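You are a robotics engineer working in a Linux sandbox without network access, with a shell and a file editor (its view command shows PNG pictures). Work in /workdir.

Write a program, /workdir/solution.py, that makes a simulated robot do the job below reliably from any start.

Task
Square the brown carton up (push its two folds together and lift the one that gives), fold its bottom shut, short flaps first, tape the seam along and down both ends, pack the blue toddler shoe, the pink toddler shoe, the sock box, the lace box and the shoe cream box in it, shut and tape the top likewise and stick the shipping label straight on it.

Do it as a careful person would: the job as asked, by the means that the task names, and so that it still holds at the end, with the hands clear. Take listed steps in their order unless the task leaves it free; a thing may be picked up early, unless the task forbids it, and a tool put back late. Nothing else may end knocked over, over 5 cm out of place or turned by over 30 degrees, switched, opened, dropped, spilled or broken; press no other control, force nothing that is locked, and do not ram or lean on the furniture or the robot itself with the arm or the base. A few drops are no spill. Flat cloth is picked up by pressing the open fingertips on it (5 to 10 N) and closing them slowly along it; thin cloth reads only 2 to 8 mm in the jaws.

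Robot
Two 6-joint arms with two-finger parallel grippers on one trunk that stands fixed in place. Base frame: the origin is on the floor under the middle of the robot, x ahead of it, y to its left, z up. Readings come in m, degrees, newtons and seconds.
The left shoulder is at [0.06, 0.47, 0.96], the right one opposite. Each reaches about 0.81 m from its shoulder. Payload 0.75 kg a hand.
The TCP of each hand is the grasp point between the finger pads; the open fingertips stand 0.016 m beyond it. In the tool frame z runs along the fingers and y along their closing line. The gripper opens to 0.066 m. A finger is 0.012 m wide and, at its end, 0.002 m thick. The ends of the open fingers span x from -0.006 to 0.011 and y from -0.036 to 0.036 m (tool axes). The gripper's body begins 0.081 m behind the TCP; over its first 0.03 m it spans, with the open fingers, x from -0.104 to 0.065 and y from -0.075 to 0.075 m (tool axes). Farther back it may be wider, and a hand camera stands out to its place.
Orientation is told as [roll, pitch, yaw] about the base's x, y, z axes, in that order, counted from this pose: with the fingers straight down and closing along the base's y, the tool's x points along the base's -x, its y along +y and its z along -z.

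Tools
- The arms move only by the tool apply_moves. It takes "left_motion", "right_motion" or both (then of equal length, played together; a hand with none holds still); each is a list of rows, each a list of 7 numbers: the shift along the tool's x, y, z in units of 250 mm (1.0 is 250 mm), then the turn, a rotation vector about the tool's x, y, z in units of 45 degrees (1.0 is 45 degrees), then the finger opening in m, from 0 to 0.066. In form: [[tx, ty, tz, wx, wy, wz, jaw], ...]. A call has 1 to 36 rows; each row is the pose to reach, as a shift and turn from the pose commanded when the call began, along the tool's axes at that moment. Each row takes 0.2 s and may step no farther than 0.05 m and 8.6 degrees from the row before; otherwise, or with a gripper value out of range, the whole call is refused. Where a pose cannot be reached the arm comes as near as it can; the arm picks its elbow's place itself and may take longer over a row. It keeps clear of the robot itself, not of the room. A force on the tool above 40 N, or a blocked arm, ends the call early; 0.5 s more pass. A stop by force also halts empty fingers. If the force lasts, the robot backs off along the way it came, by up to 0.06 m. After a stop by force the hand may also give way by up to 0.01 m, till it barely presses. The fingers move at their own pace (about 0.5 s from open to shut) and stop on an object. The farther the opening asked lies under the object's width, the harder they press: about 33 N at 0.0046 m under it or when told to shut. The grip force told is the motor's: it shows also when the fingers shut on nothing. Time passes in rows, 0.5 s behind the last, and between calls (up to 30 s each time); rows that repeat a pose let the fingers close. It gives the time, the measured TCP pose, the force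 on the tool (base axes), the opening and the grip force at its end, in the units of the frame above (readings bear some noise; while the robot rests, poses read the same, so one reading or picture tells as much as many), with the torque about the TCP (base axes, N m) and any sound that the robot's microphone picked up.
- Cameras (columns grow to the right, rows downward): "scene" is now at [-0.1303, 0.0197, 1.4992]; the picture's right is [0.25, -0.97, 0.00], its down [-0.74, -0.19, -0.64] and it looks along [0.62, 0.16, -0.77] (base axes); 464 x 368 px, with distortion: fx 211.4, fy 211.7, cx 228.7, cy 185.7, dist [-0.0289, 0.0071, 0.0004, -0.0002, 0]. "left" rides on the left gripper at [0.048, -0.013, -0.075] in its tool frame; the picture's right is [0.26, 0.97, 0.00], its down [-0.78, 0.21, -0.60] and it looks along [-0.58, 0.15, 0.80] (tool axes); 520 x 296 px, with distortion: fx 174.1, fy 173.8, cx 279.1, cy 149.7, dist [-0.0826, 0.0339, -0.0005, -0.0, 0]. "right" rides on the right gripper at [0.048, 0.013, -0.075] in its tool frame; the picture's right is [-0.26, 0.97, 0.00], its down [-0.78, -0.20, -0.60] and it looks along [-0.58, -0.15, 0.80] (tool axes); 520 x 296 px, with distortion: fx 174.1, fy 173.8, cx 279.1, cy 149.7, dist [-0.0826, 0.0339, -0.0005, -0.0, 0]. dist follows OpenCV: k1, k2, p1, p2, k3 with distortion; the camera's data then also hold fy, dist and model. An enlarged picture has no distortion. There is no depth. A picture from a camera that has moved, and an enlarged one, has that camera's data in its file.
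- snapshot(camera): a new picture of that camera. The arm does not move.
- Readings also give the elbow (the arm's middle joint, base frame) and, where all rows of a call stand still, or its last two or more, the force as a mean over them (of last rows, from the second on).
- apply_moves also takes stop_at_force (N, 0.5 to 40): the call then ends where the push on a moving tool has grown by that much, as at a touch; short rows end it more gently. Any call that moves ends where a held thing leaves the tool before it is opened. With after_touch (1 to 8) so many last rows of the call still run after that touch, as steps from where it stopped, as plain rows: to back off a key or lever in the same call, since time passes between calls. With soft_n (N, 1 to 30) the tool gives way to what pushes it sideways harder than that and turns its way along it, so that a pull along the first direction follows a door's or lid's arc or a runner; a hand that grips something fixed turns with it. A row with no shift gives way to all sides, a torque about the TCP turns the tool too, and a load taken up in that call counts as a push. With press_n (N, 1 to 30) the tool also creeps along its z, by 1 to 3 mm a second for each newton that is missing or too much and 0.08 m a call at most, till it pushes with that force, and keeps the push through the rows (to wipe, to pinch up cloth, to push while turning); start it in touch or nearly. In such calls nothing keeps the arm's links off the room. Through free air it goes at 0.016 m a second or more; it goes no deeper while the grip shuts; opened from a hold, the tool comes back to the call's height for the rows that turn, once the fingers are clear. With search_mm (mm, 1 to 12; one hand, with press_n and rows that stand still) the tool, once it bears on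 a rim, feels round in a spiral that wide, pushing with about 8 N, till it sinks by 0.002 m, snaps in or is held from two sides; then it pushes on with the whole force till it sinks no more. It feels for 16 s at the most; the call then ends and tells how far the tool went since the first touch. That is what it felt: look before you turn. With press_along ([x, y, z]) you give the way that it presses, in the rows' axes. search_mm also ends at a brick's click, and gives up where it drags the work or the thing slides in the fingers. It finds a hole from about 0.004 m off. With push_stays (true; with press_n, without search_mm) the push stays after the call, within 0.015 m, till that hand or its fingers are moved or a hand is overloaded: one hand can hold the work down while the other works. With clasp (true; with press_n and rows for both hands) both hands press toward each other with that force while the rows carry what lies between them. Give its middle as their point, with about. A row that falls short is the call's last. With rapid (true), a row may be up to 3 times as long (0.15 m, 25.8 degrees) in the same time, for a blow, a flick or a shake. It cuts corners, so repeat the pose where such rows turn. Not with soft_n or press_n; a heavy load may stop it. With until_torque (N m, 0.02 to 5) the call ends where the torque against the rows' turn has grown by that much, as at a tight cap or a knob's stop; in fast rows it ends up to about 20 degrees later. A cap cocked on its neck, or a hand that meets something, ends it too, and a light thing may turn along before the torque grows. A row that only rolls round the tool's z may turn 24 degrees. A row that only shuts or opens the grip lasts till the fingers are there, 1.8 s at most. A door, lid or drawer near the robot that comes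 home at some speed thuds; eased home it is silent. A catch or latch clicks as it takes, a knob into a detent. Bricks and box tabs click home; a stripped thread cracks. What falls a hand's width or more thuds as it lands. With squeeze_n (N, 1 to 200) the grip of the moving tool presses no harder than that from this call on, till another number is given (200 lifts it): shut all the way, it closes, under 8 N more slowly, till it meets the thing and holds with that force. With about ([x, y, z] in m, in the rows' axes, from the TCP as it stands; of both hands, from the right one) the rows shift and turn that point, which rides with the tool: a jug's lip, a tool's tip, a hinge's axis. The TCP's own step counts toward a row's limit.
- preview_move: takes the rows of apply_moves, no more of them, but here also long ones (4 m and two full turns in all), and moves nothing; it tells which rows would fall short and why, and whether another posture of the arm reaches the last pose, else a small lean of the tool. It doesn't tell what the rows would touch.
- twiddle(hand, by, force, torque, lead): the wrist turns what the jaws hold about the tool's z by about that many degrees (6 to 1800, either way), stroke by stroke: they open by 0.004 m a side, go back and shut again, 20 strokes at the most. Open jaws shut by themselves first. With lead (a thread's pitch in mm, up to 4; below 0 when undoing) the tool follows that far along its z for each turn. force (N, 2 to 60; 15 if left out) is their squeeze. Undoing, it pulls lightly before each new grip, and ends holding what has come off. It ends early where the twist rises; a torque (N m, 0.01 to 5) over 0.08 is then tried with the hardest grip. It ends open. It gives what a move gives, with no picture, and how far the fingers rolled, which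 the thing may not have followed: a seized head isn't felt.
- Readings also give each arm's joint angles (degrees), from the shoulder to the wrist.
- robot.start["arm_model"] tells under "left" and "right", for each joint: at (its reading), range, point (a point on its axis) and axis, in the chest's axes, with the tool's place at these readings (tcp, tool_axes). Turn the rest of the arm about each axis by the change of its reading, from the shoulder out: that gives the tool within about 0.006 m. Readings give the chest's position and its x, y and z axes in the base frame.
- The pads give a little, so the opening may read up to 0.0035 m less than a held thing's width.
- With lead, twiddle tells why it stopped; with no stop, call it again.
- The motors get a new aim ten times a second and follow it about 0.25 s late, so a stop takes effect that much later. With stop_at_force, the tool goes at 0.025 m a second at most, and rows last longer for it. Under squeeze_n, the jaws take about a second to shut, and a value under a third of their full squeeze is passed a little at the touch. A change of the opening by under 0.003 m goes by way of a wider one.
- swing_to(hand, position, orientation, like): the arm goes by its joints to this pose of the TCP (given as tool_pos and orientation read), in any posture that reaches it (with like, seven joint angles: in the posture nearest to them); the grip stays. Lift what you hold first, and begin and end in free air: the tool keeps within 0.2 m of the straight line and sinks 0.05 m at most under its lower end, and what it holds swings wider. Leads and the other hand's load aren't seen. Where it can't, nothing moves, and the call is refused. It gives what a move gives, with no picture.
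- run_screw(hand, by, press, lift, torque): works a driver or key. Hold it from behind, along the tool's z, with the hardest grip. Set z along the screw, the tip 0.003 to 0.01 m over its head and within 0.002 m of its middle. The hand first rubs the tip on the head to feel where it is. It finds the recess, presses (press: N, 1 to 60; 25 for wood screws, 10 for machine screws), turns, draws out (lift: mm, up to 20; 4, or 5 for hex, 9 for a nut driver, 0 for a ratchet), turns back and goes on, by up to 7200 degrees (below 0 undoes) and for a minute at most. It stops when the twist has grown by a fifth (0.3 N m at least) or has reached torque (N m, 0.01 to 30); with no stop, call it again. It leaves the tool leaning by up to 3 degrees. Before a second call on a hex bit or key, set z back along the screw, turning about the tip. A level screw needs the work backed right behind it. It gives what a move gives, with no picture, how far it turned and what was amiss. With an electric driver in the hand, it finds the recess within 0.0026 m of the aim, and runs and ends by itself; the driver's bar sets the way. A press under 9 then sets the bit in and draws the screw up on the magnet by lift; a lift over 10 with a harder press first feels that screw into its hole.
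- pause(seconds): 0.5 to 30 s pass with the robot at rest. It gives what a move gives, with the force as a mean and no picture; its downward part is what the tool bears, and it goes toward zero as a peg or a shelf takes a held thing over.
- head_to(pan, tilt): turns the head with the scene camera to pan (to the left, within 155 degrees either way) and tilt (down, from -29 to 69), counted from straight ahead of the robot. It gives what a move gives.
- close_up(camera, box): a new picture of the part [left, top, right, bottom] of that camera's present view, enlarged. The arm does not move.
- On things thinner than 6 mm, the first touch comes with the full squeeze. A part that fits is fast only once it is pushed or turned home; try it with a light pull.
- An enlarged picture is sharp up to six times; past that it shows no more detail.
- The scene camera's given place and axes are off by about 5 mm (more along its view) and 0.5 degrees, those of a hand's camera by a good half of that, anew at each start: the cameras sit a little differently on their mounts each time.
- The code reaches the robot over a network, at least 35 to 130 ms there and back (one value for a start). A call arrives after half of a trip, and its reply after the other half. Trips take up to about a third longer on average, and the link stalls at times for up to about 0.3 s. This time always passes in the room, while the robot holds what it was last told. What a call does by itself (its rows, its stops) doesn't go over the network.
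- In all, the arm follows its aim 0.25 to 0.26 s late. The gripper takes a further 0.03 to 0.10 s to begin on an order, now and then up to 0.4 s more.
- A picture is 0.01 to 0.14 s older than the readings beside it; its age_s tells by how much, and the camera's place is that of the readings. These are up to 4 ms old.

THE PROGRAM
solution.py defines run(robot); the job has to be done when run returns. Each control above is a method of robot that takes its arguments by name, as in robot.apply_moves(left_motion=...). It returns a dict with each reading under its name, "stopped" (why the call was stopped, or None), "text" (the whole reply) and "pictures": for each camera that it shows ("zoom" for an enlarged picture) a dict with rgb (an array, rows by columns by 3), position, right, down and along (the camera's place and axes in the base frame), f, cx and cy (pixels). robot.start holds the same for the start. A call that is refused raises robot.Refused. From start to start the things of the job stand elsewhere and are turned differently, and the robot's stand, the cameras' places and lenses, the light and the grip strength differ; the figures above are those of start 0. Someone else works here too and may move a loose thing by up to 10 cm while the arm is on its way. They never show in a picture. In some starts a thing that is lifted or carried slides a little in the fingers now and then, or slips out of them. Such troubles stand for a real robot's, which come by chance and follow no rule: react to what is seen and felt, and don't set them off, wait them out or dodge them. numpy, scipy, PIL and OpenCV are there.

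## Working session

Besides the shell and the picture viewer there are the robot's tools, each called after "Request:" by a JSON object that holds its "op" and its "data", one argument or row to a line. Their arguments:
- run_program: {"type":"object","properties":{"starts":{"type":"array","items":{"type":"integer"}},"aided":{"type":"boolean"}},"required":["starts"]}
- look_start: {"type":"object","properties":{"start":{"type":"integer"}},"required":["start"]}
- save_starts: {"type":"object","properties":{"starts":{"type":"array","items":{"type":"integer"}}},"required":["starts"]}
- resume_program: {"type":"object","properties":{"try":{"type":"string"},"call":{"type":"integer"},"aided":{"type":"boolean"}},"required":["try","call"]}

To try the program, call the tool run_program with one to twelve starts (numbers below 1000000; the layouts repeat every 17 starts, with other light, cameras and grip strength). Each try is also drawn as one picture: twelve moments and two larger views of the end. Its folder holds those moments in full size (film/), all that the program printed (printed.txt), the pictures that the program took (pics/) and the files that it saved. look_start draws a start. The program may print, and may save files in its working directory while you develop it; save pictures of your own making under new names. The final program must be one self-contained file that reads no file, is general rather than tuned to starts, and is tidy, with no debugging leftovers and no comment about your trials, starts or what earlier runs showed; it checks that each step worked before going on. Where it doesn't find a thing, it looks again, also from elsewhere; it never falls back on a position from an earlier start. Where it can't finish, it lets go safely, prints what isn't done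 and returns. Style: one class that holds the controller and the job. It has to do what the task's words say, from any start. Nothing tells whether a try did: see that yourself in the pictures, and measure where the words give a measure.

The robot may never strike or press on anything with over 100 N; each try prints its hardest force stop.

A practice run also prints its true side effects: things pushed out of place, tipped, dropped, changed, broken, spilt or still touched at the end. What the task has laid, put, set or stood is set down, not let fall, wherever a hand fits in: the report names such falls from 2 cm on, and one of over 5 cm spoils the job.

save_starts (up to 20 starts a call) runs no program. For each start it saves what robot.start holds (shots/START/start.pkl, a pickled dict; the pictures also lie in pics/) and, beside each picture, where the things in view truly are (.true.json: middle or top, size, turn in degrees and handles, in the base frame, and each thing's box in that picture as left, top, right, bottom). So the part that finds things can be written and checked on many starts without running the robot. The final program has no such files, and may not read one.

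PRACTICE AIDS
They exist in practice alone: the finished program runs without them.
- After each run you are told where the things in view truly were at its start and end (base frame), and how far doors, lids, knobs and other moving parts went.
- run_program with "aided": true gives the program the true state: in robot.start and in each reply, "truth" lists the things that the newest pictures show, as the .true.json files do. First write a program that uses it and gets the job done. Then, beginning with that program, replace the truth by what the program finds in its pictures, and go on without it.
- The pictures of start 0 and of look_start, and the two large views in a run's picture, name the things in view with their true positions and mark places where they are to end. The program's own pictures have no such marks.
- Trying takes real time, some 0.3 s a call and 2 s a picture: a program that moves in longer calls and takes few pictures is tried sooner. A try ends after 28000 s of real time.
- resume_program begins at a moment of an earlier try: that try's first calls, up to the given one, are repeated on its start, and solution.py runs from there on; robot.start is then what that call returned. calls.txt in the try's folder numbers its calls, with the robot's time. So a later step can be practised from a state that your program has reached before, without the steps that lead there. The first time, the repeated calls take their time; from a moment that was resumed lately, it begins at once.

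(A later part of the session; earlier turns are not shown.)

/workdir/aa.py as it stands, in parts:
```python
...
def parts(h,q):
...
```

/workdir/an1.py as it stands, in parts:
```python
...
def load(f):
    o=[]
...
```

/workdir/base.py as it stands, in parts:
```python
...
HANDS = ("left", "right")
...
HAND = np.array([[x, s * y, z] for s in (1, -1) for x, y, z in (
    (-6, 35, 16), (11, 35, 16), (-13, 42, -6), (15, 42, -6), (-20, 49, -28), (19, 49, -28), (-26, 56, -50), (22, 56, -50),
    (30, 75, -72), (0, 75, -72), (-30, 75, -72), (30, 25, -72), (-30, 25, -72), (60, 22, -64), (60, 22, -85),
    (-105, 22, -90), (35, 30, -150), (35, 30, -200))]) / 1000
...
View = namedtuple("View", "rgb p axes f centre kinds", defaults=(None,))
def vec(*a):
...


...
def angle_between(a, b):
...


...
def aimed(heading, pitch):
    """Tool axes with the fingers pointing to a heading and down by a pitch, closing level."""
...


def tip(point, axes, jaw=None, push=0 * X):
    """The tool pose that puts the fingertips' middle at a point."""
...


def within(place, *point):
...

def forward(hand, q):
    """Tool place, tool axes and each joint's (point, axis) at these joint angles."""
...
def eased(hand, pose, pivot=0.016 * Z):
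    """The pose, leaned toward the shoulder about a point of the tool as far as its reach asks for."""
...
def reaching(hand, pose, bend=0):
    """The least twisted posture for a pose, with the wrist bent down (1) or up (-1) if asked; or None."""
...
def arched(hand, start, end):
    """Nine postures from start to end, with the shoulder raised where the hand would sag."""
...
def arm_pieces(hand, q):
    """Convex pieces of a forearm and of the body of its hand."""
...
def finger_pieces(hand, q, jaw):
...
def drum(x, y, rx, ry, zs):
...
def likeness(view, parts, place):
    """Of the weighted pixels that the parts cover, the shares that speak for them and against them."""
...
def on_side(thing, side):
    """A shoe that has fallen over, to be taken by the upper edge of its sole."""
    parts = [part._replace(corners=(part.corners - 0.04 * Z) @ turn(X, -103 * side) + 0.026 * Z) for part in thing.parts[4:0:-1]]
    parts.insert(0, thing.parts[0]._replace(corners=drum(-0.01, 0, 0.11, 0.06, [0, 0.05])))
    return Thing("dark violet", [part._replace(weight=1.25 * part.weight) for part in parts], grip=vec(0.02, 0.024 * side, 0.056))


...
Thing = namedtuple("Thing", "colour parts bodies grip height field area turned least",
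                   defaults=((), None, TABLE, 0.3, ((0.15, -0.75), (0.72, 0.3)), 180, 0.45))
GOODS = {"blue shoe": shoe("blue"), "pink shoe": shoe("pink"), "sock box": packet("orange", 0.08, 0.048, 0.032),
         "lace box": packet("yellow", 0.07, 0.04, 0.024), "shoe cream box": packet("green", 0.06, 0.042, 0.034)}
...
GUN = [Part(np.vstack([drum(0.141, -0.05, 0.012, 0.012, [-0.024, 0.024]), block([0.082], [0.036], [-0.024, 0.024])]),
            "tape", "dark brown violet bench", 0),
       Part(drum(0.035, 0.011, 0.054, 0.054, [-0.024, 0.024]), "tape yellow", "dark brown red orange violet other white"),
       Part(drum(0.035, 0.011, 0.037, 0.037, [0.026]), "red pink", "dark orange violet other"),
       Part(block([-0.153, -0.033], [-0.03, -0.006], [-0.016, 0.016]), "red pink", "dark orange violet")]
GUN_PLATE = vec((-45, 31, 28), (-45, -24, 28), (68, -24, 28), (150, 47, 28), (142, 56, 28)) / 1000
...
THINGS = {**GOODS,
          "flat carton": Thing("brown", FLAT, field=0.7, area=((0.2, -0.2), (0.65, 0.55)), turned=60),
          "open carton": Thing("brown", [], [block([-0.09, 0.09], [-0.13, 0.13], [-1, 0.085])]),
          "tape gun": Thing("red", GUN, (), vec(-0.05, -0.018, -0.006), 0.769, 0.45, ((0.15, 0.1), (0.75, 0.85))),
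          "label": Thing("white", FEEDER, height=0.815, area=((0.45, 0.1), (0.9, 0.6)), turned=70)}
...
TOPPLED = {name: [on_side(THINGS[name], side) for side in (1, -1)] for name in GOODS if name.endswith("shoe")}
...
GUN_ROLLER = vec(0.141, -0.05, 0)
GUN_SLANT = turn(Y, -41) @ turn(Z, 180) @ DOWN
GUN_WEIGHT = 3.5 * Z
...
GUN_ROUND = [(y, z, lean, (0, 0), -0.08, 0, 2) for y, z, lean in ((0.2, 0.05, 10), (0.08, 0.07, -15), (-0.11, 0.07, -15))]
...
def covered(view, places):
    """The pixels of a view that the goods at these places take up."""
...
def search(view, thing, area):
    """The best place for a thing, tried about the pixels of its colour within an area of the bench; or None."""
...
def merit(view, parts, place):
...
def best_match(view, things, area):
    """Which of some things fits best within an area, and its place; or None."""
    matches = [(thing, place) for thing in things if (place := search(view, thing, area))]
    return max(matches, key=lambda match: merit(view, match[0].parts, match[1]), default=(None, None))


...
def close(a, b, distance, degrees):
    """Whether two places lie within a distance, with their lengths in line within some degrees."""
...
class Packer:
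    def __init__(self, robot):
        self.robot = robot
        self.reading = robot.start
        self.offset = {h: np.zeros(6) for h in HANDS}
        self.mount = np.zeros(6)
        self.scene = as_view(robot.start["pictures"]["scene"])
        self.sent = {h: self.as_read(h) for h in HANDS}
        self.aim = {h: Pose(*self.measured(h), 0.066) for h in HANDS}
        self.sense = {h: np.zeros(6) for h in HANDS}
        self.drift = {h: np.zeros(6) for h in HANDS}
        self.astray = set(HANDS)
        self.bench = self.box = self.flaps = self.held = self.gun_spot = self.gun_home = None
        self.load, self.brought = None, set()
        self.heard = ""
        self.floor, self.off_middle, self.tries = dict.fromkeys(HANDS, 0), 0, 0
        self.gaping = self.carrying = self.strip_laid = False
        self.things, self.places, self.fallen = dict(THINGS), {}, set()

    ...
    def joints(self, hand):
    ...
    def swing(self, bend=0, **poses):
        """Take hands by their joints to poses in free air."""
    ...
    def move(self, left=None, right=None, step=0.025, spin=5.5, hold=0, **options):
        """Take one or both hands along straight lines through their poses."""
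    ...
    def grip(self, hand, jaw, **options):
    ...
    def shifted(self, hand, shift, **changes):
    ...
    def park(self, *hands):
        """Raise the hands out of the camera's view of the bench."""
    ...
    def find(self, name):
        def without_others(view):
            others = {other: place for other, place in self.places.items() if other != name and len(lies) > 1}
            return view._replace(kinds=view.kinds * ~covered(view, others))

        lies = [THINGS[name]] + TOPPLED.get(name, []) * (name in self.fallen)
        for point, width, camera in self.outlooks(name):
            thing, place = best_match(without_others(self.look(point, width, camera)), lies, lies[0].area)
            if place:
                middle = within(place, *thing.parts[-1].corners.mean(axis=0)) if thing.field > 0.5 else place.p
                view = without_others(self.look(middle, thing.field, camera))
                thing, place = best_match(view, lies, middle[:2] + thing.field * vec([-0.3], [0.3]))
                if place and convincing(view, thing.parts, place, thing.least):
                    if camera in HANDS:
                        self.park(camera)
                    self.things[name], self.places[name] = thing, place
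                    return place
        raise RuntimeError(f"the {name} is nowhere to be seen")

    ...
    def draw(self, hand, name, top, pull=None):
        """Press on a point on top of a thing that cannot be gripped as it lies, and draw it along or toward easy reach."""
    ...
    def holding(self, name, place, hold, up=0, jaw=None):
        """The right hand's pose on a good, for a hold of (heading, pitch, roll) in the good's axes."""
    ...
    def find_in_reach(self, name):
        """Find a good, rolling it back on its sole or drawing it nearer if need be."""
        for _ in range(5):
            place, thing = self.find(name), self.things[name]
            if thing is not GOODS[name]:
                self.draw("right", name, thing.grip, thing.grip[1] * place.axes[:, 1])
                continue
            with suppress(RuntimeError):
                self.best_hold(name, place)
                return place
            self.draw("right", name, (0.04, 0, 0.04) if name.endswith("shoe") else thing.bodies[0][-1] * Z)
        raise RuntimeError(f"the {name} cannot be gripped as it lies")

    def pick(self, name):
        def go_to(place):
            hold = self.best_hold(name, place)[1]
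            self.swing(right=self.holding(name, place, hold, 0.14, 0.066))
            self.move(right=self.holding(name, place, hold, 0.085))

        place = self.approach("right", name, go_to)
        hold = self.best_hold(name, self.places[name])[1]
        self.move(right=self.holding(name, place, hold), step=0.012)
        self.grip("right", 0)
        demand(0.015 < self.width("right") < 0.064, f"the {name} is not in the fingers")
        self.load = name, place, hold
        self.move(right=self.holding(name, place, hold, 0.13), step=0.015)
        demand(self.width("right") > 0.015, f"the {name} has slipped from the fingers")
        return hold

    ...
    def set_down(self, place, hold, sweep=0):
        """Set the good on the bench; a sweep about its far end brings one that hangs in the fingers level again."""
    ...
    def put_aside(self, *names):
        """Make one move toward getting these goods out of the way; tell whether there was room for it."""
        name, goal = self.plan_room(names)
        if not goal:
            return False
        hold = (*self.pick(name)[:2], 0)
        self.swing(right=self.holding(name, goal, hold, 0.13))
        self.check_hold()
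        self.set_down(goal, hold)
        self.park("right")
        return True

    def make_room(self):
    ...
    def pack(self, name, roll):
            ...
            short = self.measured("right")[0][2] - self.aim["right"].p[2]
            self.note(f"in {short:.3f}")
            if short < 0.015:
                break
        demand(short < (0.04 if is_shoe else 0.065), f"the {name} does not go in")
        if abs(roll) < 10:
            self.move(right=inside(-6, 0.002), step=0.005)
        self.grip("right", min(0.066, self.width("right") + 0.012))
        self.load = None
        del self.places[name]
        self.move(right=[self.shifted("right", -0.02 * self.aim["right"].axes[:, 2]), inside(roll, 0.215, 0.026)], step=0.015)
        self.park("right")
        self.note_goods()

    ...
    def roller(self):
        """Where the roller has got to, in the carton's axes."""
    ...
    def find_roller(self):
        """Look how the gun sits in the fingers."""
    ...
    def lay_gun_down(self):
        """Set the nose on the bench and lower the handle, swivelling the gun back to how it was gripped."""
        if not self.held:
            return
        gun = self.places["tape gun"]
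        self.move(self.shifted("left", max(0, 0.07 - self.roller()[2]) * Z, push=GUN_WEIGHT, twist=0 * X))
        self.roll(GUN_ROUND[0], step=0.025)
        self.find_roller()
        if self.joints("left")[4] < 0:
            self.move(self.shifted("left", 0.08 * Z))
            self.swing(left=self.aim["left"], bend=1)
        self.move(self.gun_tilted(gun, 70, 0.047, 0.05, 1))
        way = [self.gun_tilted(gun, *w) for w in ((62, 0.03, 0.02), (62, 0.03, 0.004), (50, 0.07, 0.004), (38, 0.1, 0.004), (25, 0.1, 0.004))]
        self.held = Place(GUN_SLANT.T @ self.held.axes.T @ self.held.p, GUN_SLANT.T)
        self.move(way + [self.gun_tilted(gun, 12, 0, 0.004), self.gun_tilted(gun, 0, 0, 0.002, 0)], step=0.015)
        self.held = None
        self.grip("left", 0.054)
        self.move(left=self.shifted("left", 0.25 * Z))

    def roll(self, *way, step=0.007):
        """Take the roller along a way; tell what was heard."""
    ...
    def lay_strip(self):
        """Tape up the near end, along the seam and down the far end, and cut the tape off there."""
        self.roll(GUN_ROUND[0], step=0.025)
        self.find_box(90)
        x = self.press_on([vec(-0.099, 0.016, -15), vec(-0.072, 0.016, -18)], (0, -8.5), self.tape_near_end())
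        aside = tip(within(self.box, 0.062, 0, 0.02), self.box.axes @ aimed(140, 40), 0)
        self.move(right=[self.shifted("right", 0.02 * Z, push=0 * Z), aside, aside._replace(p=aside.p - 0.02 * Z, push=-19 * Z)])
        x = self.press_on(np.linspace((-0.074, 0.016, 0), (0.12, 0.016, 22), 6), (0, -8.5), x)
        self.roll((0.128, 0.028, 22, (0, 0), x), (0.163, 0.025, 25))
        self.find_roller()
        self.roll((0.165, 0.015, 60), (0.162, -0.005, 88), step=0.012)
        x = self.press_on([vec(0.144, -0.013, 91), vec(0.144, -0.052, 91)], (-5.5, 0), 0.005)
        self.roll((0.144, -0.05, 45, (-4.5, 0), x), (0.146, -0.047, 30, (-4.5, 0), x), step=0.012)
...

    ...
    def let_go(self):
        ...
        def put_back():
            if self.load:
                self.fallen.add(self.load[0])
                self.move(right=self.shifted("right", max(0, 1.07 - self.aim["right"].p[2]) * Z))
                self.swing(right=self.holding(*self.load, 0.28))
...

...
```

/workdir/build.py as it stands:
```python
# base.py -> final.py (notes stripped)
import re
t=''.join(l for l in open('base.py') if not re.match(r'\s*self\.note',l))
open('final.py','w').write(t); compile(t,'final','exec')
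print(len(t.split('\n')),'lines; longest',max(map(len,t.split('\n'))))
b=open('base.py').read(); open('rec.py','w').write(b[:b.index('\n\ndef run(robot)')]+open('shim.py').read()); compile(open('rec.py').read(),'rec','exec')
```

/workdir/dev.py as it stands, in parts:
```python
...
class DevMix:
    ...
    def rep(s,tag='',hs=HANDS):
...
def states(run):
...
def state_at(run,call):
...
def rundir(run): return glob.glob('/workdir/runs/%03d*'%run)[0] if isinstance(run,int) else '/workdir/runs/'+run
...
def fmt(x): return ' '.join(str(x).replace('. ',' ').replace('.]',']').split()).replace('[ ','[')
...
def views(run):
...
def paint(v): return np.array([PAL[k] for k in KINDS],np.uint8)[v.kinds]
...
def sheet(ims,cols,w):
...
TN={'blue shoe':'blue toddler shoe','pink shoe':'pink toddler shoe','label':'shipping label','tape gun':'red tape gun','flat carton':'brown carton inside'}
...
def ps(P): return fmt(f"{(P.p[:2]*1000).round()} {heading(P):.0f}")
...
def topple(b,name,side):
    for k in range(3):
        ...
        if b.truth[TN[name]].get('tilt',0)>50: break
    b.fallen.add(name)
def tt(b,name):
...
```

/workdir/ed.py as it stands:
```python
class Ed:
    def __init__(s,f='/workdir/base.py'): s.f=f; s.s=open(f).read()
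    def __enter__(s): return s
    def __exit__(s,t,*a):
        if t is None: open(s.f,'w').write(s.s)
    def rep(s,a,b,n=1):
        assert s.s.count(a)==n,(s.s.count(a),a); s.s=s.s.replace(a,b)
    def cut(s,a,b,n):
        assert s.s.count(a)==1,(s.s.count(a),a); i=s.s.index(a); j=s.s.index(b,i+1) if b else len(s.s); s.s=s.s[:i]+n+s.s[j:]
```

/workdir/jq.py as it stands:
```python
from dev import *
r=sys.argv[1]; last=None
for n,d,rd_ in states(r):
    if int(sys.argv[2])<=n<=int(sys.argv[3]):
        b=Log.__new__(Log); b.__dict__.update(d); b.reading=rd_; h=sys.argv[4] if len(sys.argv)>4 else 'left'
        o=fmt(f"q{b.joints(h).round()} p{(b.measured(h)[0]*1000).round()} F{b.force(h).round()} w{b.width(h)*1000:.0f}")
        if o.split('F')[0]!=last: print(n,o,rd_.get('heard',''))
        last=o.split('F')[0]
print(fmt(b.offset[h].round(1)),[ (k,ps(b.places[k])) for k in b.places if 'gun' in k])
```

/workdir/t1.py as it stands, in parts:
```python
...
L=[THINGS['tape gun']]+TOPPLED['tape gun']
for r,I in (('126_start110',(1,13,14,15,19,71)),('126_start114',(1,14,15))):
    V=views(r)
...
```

```bash
cd /workdir; export OMP_NUM_THREADS=1; cat > t2.py <<'E'
from dev import *
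def vs(run,a,b):
    with open(rundir(run)+'/views.pkl','rb') as f:
        try:
            while True:
                v=pickle.load(f)
                if v['n']>b: return
                if v['n']>=a: v['view']=View(*v['view']); yield v
        except EOFError: return
if __name__=='__main__':
  ims=[]
  for r,a,b,name in (('127_start204',222,231,'blue shoe'),('127_start206',512,537,'pink shoe')):
    st=state_at(r,a+4)[1]
    for v in vs(r,a,b):
        w=v['view']; o=[]; t=v['truth'].get(TN[name],{})
        if v['who']=='find':
            w=w._replace(kinds=w.kinds*~covered(w,{k:p for k,p in state_at(r,v['n'])[1]['places'].items() if k!=name}))
            for th in [THINGS[name]]+TOPPLED[name]:
                P=search(w,th,THINGS[name].area)
                o.append(f"{merit(w,th.parts,P)/1000:.0f} {fmt(np.round(likeness(w,th.parts,P),2))}{ps(P)}" if P else '-')
        print(r[-3:],v['n'],v['who'],t.get('centre'),t.get('yaw'),t.get('tilt'),' | '.join(o))
        ims+=[w.rgb,paint(w)]
  sheet(ims,4,320)
E
python t2.py
```

```text
204 228 find [0.455, 0.084, 0.781] 2.0 0 1 [0.66 0.05][457 74] -9 | 1 [0.6 0.13][354 56] 177 | 1 [0.46 0.09][467 78] 19
204 229 find [0.455, 0.084, 0.781] 2.0 0 3 [0.68 0.07][455 82] 1 | 2 [0.52 0.18][460 81] -4 | 3 [0.6 0.15][467 76] 18
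204 230 find [0.455, 0.084, 0.781] 2.0 0 6 [0.65 0.09][455 83] 3 | 5 [0.52 0.2 ][458 80] -1 | 6 [0.6 0.16][467 76] 18
204 231 find [0.455, 0.084, 0.781] 2.0 0 17 [0.66 0.08][454 81] 2 | 13 [0.51 0.18][460 84] -5 | 18 [0.61 0.15][466 76] 18
206 513 approach [0.502, -0.336, 0.781] 164.0 0 
206 519 find_box [0.423, -0.277, 1.05] 32.0 44 
206 522 check_hold [0.311, 0.031, 1.064] 82.0 48 
206 534 find [0.502, -0.335, 0.781] 167.0 0 8 [0.7 0.09][501 -339] 168 | 7 [0.75 0.25][627 -522] -84 | 9 [0.79 0.21][657 -478] 59
206 535 find [0.502, -0.335, 0.781] 167.0 0 19 [0.71 0.06][502 -337] 166 | 21 [0.75 0.25][631 -511] -63 | 28 [0.79 0.21][658 -475] 54
206 536 find [0.502, -0.335, 0.781] 167.0 0 9 [0.69 0.1 ][502 -339] 168 | 8 [0.75 0.25][629 -511] -62 | 10 [0.79 0.21][658 -474] 53
206 537 find [0.502, -0.335, 0.781] 167.0 0 20 [0.72 0.06][501 -337] 166 | 21 [0.75 0.25][632 -513] -63 | 28 [0.79 0.21][657 -476] 55
```

View /workdir/pics/a.png

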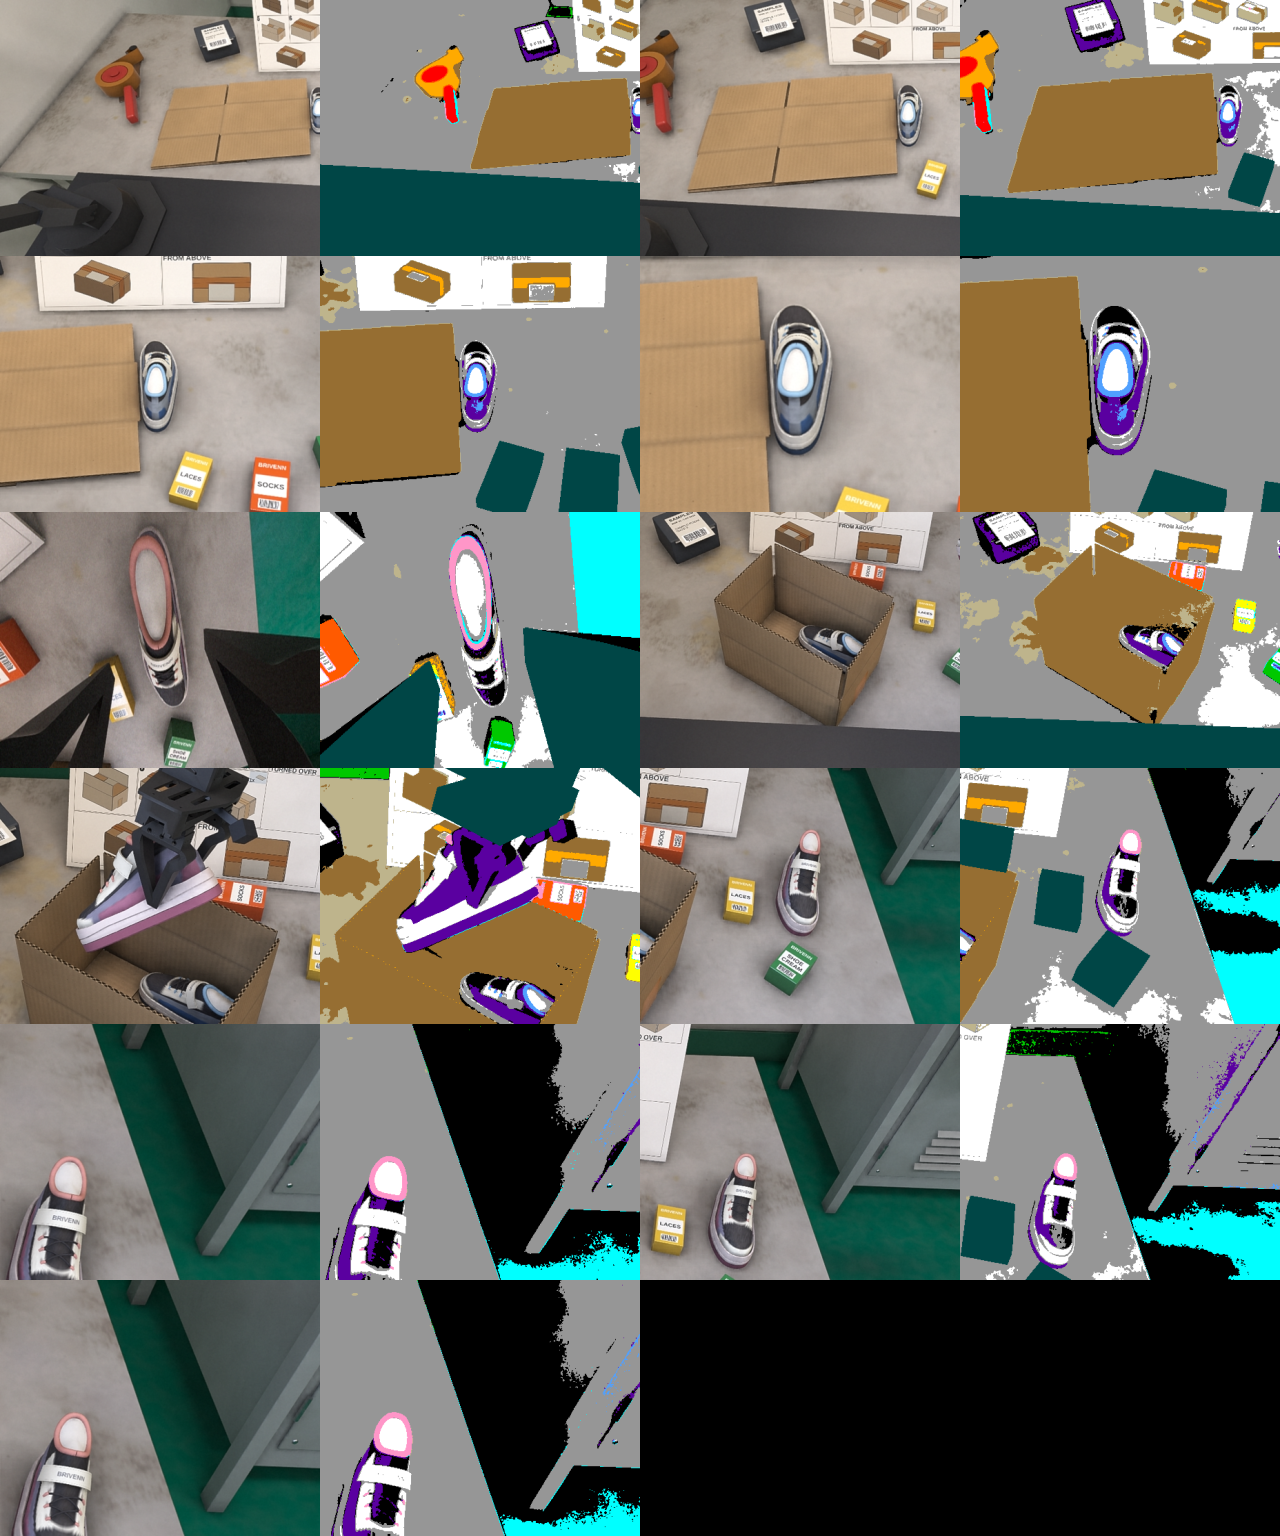

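```bash
cd /workdir; export OMP_NUM_THREADS=1; sed -n 1519,1522p base.py; cat > t3.py <<'E'
from dev import *
for r,N in (('127_start213',range(681,687)),('127_start217',range(464,481))):
    S={s[0]:s for s in states(r)}
    for n in N:
        _,d,R=S[n]; q={h:np.delete(R[h+'_joint angles'],2)+d['offset'][h] for h in HANDS}; B=d['box']; o=f'{n} '
        for h in HANDS[:1+(r[-1]=='7')]:
            p,A,J=forward(h,q[h]); o+=f"{h[0]} q{q[h].round()} p{(B.axes.T@(p-B.p)*1000).round()} F{(B.axes.T@R[h+'_wrist_force']).round()} "
            if h=='left' and d['held']: o+=f"rol{(B.axes.T@(p+A@d['held'].p-B.p)*1000).round()} ymax{max((p+HAND@A.T)[:,1].max(),J[2][0][1]+0.04):.3f} "
        print(fmt(o))
    print(ps(d['places']['tape gun']),ps(d['gun_spot']),ps(B),S[N[-4]][1]['held'],angle_between(S[N[-4]][1]['held'].axes,GUN_SLANT.T))
E
python t3.py; ls runs/127_start217/film; grep -E "^(465|470|476|479) " runs/127_start217/calls.txt; ls runs/127_start217/pics | tr '\n' ' ' | grep -o " 4[4-9][0-9]_[a-z]*.png" | tr '\n' ' '
```

```text
        self.find_roller()
        if self.joints("left")[4] < 0:
            self.move(self.shifted("left", 0.08 * Z))
            self.swing(left=self.aim["left"], bend=1)
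681 l q[9 -20 122 -121 -34 139] p[-38 230 254] F[-0 0 -7] rol[2 177 68] ymax0.517
682 l q[9 -20 122 -122 -34 139] p[-38 230 256] F[0 1 -7] rol[3 177 70] ymax0.517
683 l q[9 -20 122 -123 -34 140] p[-38 230 256] F[-0 -0 -7] rol[2 179 70] ymax0.517
684 l q[20 -26 120 -161 -40 168] p[-78 200 247] F[1 1 -7] rol[-79 196 50] ymax0.537
685 l q[20 -26 120 -161 -40 168] p[-79 200 248] F[1 0 -8] rol[-79 198 51] ymax0.537
686 l q[20 -26 120 -161 -40 168] p[-79 200 248] F[1 0 -8] rol[-78 198 51] ymax0.537
[540 425] 15 [543 428] 5 [366 93] -27 Place(p=array([0.144, 0.032, 0.13 ]), axes=array([[ 0.715, -0.   ,  0.699],
       [-0.   , -1.   , -0.   ],
       [ 0.699,  0.   , -0.715]])) 3.359851112436018
464 l q[91 6 93 -65 57 67] p[-37 -177 182] F[1 -4 7] rol[-1 -97 11] ymax0.419 r q[53 39 65 45 41 -62] p[13 27 20] F[0 0 20]
465 l q[90 4 96 -66 56 66] p[-40 -163 180] F[2 -6 4] rol[-6 -77 11] ymax0.430 r q[53 39 65 45 41 -62] p[13 27 20] F[1 -0 20]
466 l q[91 5 90 -63 59 63] p[-38 -176 202] F[-3 5 -6] rol[-3 -96 30] ymax0.424 r q[53 39 65 45 41 -62] p[13 27 20] F[-1 -0 22]
467 l q[89 5 94 -65 55 65] p[-29 -165 183] F[3 -6 6] rol[7 -81 13] ymax0.423 r q[53 39 65 45 41 -62] p[14 27 20] F[-0 1 20]
468 l q[90 5 94 -65 53 65] p[-33 -179 180] F[12 -9 -1] rol[7 -101 9] ymax0.423 r q[49 36 71 54 52 -79] p[19 -12 18] F[-15 11 21]
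469 l q[80 -5 102 -57 39 69] p[-30 -129 205] F[9 -11 6] rol[10 -106 18] ymax0.477 r q[48 36 71 54 52 -81] p[33 -9 17] F[-8 7 18]
470 l q[75 -11 108 -47 29 64] p[-40 -105 198] F[14 -21 -0] rol[-5 -104 9] ymax0.507 r q[48 36 71 54 51 -80] p[34 -9 17] F[-12 12 18]
471 l q[80 -5 100 -52 42 65] p[-33 -123 209] F[1 -2 -10] rol[-0 -97 21] ymax0.479 r q[48 36 71 54 52 -80] p[36 -9 17] F[-8 9 22]
472 l q[72 -8 106 -46 29 61] p[-22 -91 195] F[15 -16 -2] rol[12 -84 6] ymax0.496 r q[48 36 71 54 52 -81] p[36 -9 17] F[-11 10 20]
473 l q[78 -4 99 -52 41 64] p[-17 -112 205] F[-2 0 -12] rol[14 -83 17] ymax0.470 r q[48 36 71 54 52 -80] p[37 -9 17] F[-9 10 23]
474 l q[74 -12 111 -48 30 64] p[-46 -92 192] F[16 -19 -4] rol[-13 -85 2] ymax0.515 r q[48 36 71 54 51 -80] p[30 -9 18] F[-13 11 20]
475 l q[81 -7 102 -53 43 66] p[-43 -120 200] F[2 -1 -14] rol[-14 -93 11] ymax0.485 r q[48 36 71 54 52 -79] p[36 -9 17] F[-9 8 22]
476 l q[71 -8 105 -45 29 60] p[-17 -89 199] F[0 -11 4] rol[16 -83 9] ymax0.494 r q[48 36 71 54 52 -81] p[38 -10 16] F[-8 8 20]
477 l q[71 -8 105 -45 29 60] p[-17 -87 199] F[4 -11 -0] rol[17 -82 10] ymax0.494 r q[47 36 71 54 52 -81] p[41 -8 18] F[-8 6 4]
478 l q[70 -11 104 -47 28 59] p[-16 -78 238] F[-3 -5 17] rol[34 -74 52] ymax0.506 r q[43 36 53 40 67 -63] p[92 -2 90] F[2 -1 -24]
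479 l q[70 -9 105 -46 29 59] p[-13 -75 210] F[1 -0 -2] r q[42 36 56 39 68 -57] p[108 -12 74] F[-0 -7 -2]
480 l q[70 -10 105 -46 28 59] p[-17 -75 223] F[2 -1 -0] r q[42 36 54 39 69 -57] p[108 -9 83] F[0 -2 -2]
[585 413] 15 [583 416] -9 [350 94] -41 Place(p=array([0.151, 0.032, 0.115]), axes=array([[ 0.762, -0.   ,  0.647],
       [ 0.   , -1.   , -0.   ],
       [ 0.647, -0.   , -0.762]])) 0.6674370866554364
00_0s.png
01_48s.png
02_101s.png
03_170s.png
04_246s.png
05_390s.png
06_564s.png
07_823s.png
08_964s.png
09_1193s.png
10_1396s.png
11_1688s.png
465 898.0 s apply_moves
470 912.4 s apply_moves
476 933.3 s apply_moves
479 938.4 s apply_moves
 449_zoom.png  458_zoom.png  468_zoom.png  469_zoom.png  473_zoom.png  474_zoom.png  479_left.png  480_zoom.png  488_zoom.png  489_zoom.png  494_left.png  495_zoom.png 
```

```bash
cd /workdir; export OMP_NUM_THREADS=1; cp base.py base_r127.py; cat > e1.py <<'E'
from ed import Ed
with Ed() as e:
    e.rep('''    parts.insert(0, thing.parts[0]._replace(corners=drum(-0.01, 0, 0.11, 0.06, [0, 0.05])))
    return Thing("dark violet", [part._replace(weight=1.25 * part.weight) for part in parts], grip=vec(0.02, 0.024 * side, 0.056))''',
'''    surround = thing.parts[0]._replace(corners=drum(-0.01, 0, 0.11, 0.06, [0, 0.05]))
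    return Thing("dark violet", [surround, *parts], grip=vec(0.02, 0.024 * side, 0.056))''')
    e.rep('''    matches = [(thing, place) for thing in things if (place := search(view, thing, area))]
    return max(matches, key=lambda match: merit(view, match[0].parts, match[1]), default=(None, None))''',
'''    def rank(match):
        agreeing, against = likeness(view, match[0].parts, match[1])
        return merit(view, match[0].parts, match[1]) * max(0.02, agreeing - 2.5 * against)

    return max(((thing, place) for thing in things if (place := search(view, thing, area))), key=rank, default=(None, None))''')
    e.rep('''        for _ in range(5):
            place, thing = self.find(name), self.things[name]
            if thing is not GOODS[name]:
                self.draw("right", name, thing.grip, thing.grip[1] * place.axes[:, 1])
                continue
''','''        tried = []
        for _ in range(6):
            place, thing = self.find(name), self.things[name]
            if thing is not GOODS[name]:
                if any(close(place, earlier, 0.008, 5) for earlier in tried):
                    self.fallen.discard(name)
                tried.append(place)
                self.draw("right", name, thing.grip, thing.grip[1] * place.axes[:, 1])
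                continue
''')
    e.rep('''        self.move(right=self.holding(name, place, hold), step=0.012)
        self.grip("right", 0)
''','''        self.fallen.add(name)
        self.move(right=self.holding(name, place, hold), step=0.012)
        self.grip("right", 0)
''')
    e.rep('''        self.set_down(goal, hold)
        self.park("right")
''','''        self.set_down(goal, hold)
        self.fallen.discard(name)
        self.park("right")
''')
    e.rep('''            if self.load:
                self.fallen.add(self.load[0])
''','''            if self.load:
''')
    e.rep('''                self.fallen.add(self.load[0])
                self.load = None''','''                self.load = None''')
    e.rep('''        raise RuntimeError(f"the {name} is nowhere to be seen")''','''        self.fallen.add(name)
        raise RuntimeError(f"the {name} is nowhere to be seen")''')
    e.rep('''        self.move(self.shifted("left", max(0, 0.07 - self.roller()[2]) * Z, push=GUN_WEIGHT, twist=0 * X))
        self.roll(GUN_ROUND[0], step=0.025)
        self.find_roller()
        if self.joints("left")[4] < 0:
            self.move(self.shifted("left", 0.08 * Z))
            self.swing(left=self.aim["left"], bend=1)
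''','''        with suppress(RuntimeError):
            self.move(self.shifted("left", max(0, 0.07 - self.roller()[2]) * Z, push=GUN_WEIGHT, twist=0 * X))
        if self.joints("left")[4] < 0:
            self.swing(left=self.shifted("left", 0.1 * Z, push=GUN_WEIGHT, twist=0 * X), bend=1)
        self.roll(GUN_ROUND[0], step=0.025)
        self.find_roller()
''')
    e.rep('''        aside = tip(within(self.box, 0.062, 0, 0.02), self.box.axes @ aimed(140, 40), 0)
        self.move(right=[self.shifted("right", 0.02 * Z, push=0 * Z), aside, aside._replace(p=aside.p - 0.02 * Z, push=-19 * Z)])
''','''        aside = [tip(within(self.box, 0.062, y, z), self.box.axes @ aimed(140, 40), 0, -force * Z)
                 for y, z, force in ((0.055, 0.02, 0), (0, 0.02, 0), (0, 0, 19))]
        self.move(right=[self.shifted("right", 0.02 * Z, push=0 * Z), *aside])
''')
E
python e1.py; sed -i 's/self\.fallen/self.upset/g' base.py; grep -n "upset" base.py | cut -c1-110; cat > t3.py <<'E'
from dev import *
S={s[0]:s for s in states('127_start213')}; _,d,R=S[682]; B=d['box']
q={h:np.delete(R[h+'_joint angles'],2)+d['offset'][h] for h in HANDS}
a=d['aim']['left']; e=reaching('left',eased('left',a._replace(p=a.p+0.1*Z)),1)
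RP=np.vstack([np.linspace(p[i],p[j],5) for p in arm_pieces('right',q['right'])+finger_pieces('right',q['right'],0) for i in range(len(p)) for j in range(i)])
G=np.vstack([p.corners for p in GUN]+[GUN_PLATE*(1,-1,-1)])-GUN_ROLLER
for w in arched('left',q['left'],e):
    p,A,J=forward('left',w); P=np.vstack([p+(d['held'].p+G@d['held'].axes.T)@A.T,p+HAND@A.T]); L=(P-B.p)@B.axes
    print(w.round(),'low',L[L[:,2].argmin()].round(3),'ymax %.3f'%P[:,1].max(),'right %.3f'%np.linalg.norm(P[:,None]-RP,axis=2).min())
for n in range(674,682): print(n,np.delete(S[n][2]['left_joint angles'],2).round(),end='')
print()
for s in (209,210,211,212,213,214,215,217,218,219):
    T=states(f'127_start{s}'); o=[]
    for (n,d,R),(_,d2,_) in zip(T,T[1:]):
        if d['held'] and d['aim']['right'].jaw>0.06 and d2['aim']['right'].jaw==0:
            p,A,_=forward('right',np.delete(R['right_joint angles'],2)+d['offset']['right']); B=d['box']; o.append(fmt((B.axes.T@(p+0.016*A[:,2]-B.p)*1000).round())+' '+ps(B))
    print(s,o,'q5min',min(R['left_joint angles'][5] for n,d,R in T if d['held']))
E
python t3.py; python st.py 127_start206 457 460 2>&1 | cut -c1-250 | tail -4; python jq.py 127_start206 457 460 right | tail -4
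```

```text
549:        self.things, self.places, self.upset = dict(THINGS), {}, set()
814:        lies = [THINGS[name]] + TOPPLED.get(name, []) * (name in self.upset)
826:        self.upset.add(name)
925:                    self.upset.discard(name)
943:        self.upset.add(name)
1035:        self.upset.discard(name)
1733:                self.upset.add("tape gun")
[   9.  -20.  122. -122.  -34.  139.] low [-0.018  0.174  0.053] ymax 0.453 right 0.142
[   9.  -20.  120. -101.  -24.  120.] low [0.061 0.214 0.122] ymax 0.449 right 0.146
[  9. -21. 117. -81. -14. 100.] low [0.1   0.275 0.176] ymax 0.458 right 0.189
[  9. -21. 115. -61.  -3.  80.] low [0.101 0.335 0.199] ymax 0.485 right 0.240
[  9. -21. 113. -41.   7.  61.] low [0.077 0.369 0.188] ymax 0.503 right 0.270
[  9. -21. 110. -20.  17.  41.] low [0.044 0.363 0.161] ymax 0.507 right 0.269
[  9. -21. 108.   0.  27.  21.] low [0.013 0.32  0.136] ymax 0.495 right 0.239
[  9. -22. 106.  20.  37.   2.] low [-0.01   0.252  0.139] ymax 0.467 right 0.196
[  9. -21. 103.  41.  47. -18.] low [-0.021  0.177  0.153] ymax 0.455 right 0.143
674 [  15.  -21.  133. -100.  -25.  114.]675 [  15.  -20.  133. -100.  -25.  114.]676 [  15.  -20.  133. -100.  -25.  114.]677 [-19.  35. 120. -82. -86. 112.]678 [-17.  40. 121. -78. -87. 110.]679 [-16.  46. 118. -78. -88. 106.]680 [ 13.  -9. 138. -76. -32.  91.]681 [  10.  -21.  122. -124.  -35.  139.]
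209 ['[5 38 7] [351 88] -43', '[3 38 6] [368 91] -27'] q5min 4.9
210 ['[6 35 4] [349 90] -45', '[1 37 4] [368 91] -26'] q5min 10.2
211 ['[8 36 13] [354 95] -47', '[3 41 11] [363 94] -26', '[2 37 12] [365 96] -26'] q5min 7.7
212 ['[2 37 10] [355 90] -43', '[5 40 11] [368 90] -25'] q5min 13.2
213 ['[9 34 4] [353 88] -42', '[1 33 3] [366 93] -27'] q5min -87.9
214 ['[5 36 8] [358 90] -41', '[3 41 9] [367 93] -24'] q5min 7.8
215 ['[6 35 8] [354 93] -44', '[6 38 6] [363 92] -27'] q5min 5.4
217 ['[6 37 10] [350 94] -41'] q5min 21.1
218 ['[5 38 8] [354 92] -42', '[3 38 7] [366 94] -27'] q5min 2.9
219 ['[4 36 7] [350 87] -44', '[3 38 6] [367 89] -24'] q5min 6.1
457 904 l[8 195 146] e[-1 -6 1] F[-2 11 0] w0.0 r[-50 -86 143] e[6 -0 -4] F[-1 -14 -4] w65.9 
458 908 l[-1 143 -34] e[0 -2 4] F[-7 11 7] w0.0 r[8 -145 -39] e[8 -3 -3] F[2 -17 4] w65.9 
459 915 l[-2 191 148] e[-0 -1 -2] F[0 -0 -2] w0.0 r[3 -185 143] e[0 0 0] F[2 0 -3] w65.9 
460 916 l[-1 192 150] e[0 0 -1] F[1 0 -2] w15.0 r[3 -185 143] e[0 0 0] F[1 -1 -2] w65.9 
457 q[77 13 130 38 -59 -22] p[268 -28 998] F[-8 -11 -4] w66 
458 q[58 22 140 -0 -37 1] p[287 -108 816] F[-8 -16 4] w66 
459 q[59 -18 140 -37 2 37] p[262 -141 998] F[2 -1 -3] w66 
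[-1.1 0.6 -0.3 0.9 1.6 0 ] [('tape gun', '[503 540] 30')]
```

```bash
cd /workdir; export OMP_NUM_THREADS=1; sed -i 's/((0.055, 0.02, 0), (0, 0.02, 0)/((0.042, 0.02, 0), (0, 0.02, 0)/' base.py; sed -i 's/< 1750/< 1950/' shim.py; sed -i 's/b\.fallen/b.upset/' dev.py; python build.py; cp rec.py solution.py; cat > t4.py <<'E'
from dev import *
from t2 import vs
for r,N,name in (('127_start204',(230,231),'blue shoe'),('127_start206',(534,535,536),'pink shoe')):
    for v in vs(r,N[0],N[-1]):
        L=[THINGS[name]]+TOPPLED[name]; th,P=best_match(v['view'],L,L[0].area); print(r,[x is th for x in L].index(True),ps(P))
for r,I,name in (('126_start109',(15,19),'blue shoe'),('126_start118',(15,23),'blue shoe'),('126_start118',(29,),'pink shoe'),('126_start110',(1,13,14,19),'tape gun'),('126_start114',(1,14),'tape gun')):
    V=views(r)
    for i in I:
        L=[THINGS[name]]+TOPPLED[name]; th,P=best_match(V[i]['view'],L,V[i]['point'][:2]+vec([-.09],[.09]) if 'shoe' in name else L[0].area); print(r,i,[x is th for x in L].index(True),ps(P))
E
python t4.py & python dryall.py | tail; wait
```

```text
1750 lines; longest 145
127_start204 0 [455 83] 3
127_start204 0 [454 81] 2
127_start206 0 [501 -339] 168
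127_start206 0 [502 -337] 166
127_start206 0 [502 -339] 168
126_start109 15 1 [611 -239] 67
126_start109 19 0 [548 -213] 72
126_start118 15 1 [513 -219] 25
126_start118 23 0 [496 -141] 36
126_start118 29 1 [549 -307] 80
126_start110 1 0 [379 551] 18
126_start110 13 6 [534 558] 2
126_start110 14 5 [410 486] 13
126_start110 19 3 [380 485] 7
126_start114 1 0 [497 551] -5
126_start114 14 6 [513 532] -17
[5] ERR wall shut and tape its top 0.019
[13] ERR wall shut and tape its top 0.013
[14] ERR wall shut and tape its top 0.008
dry done
```

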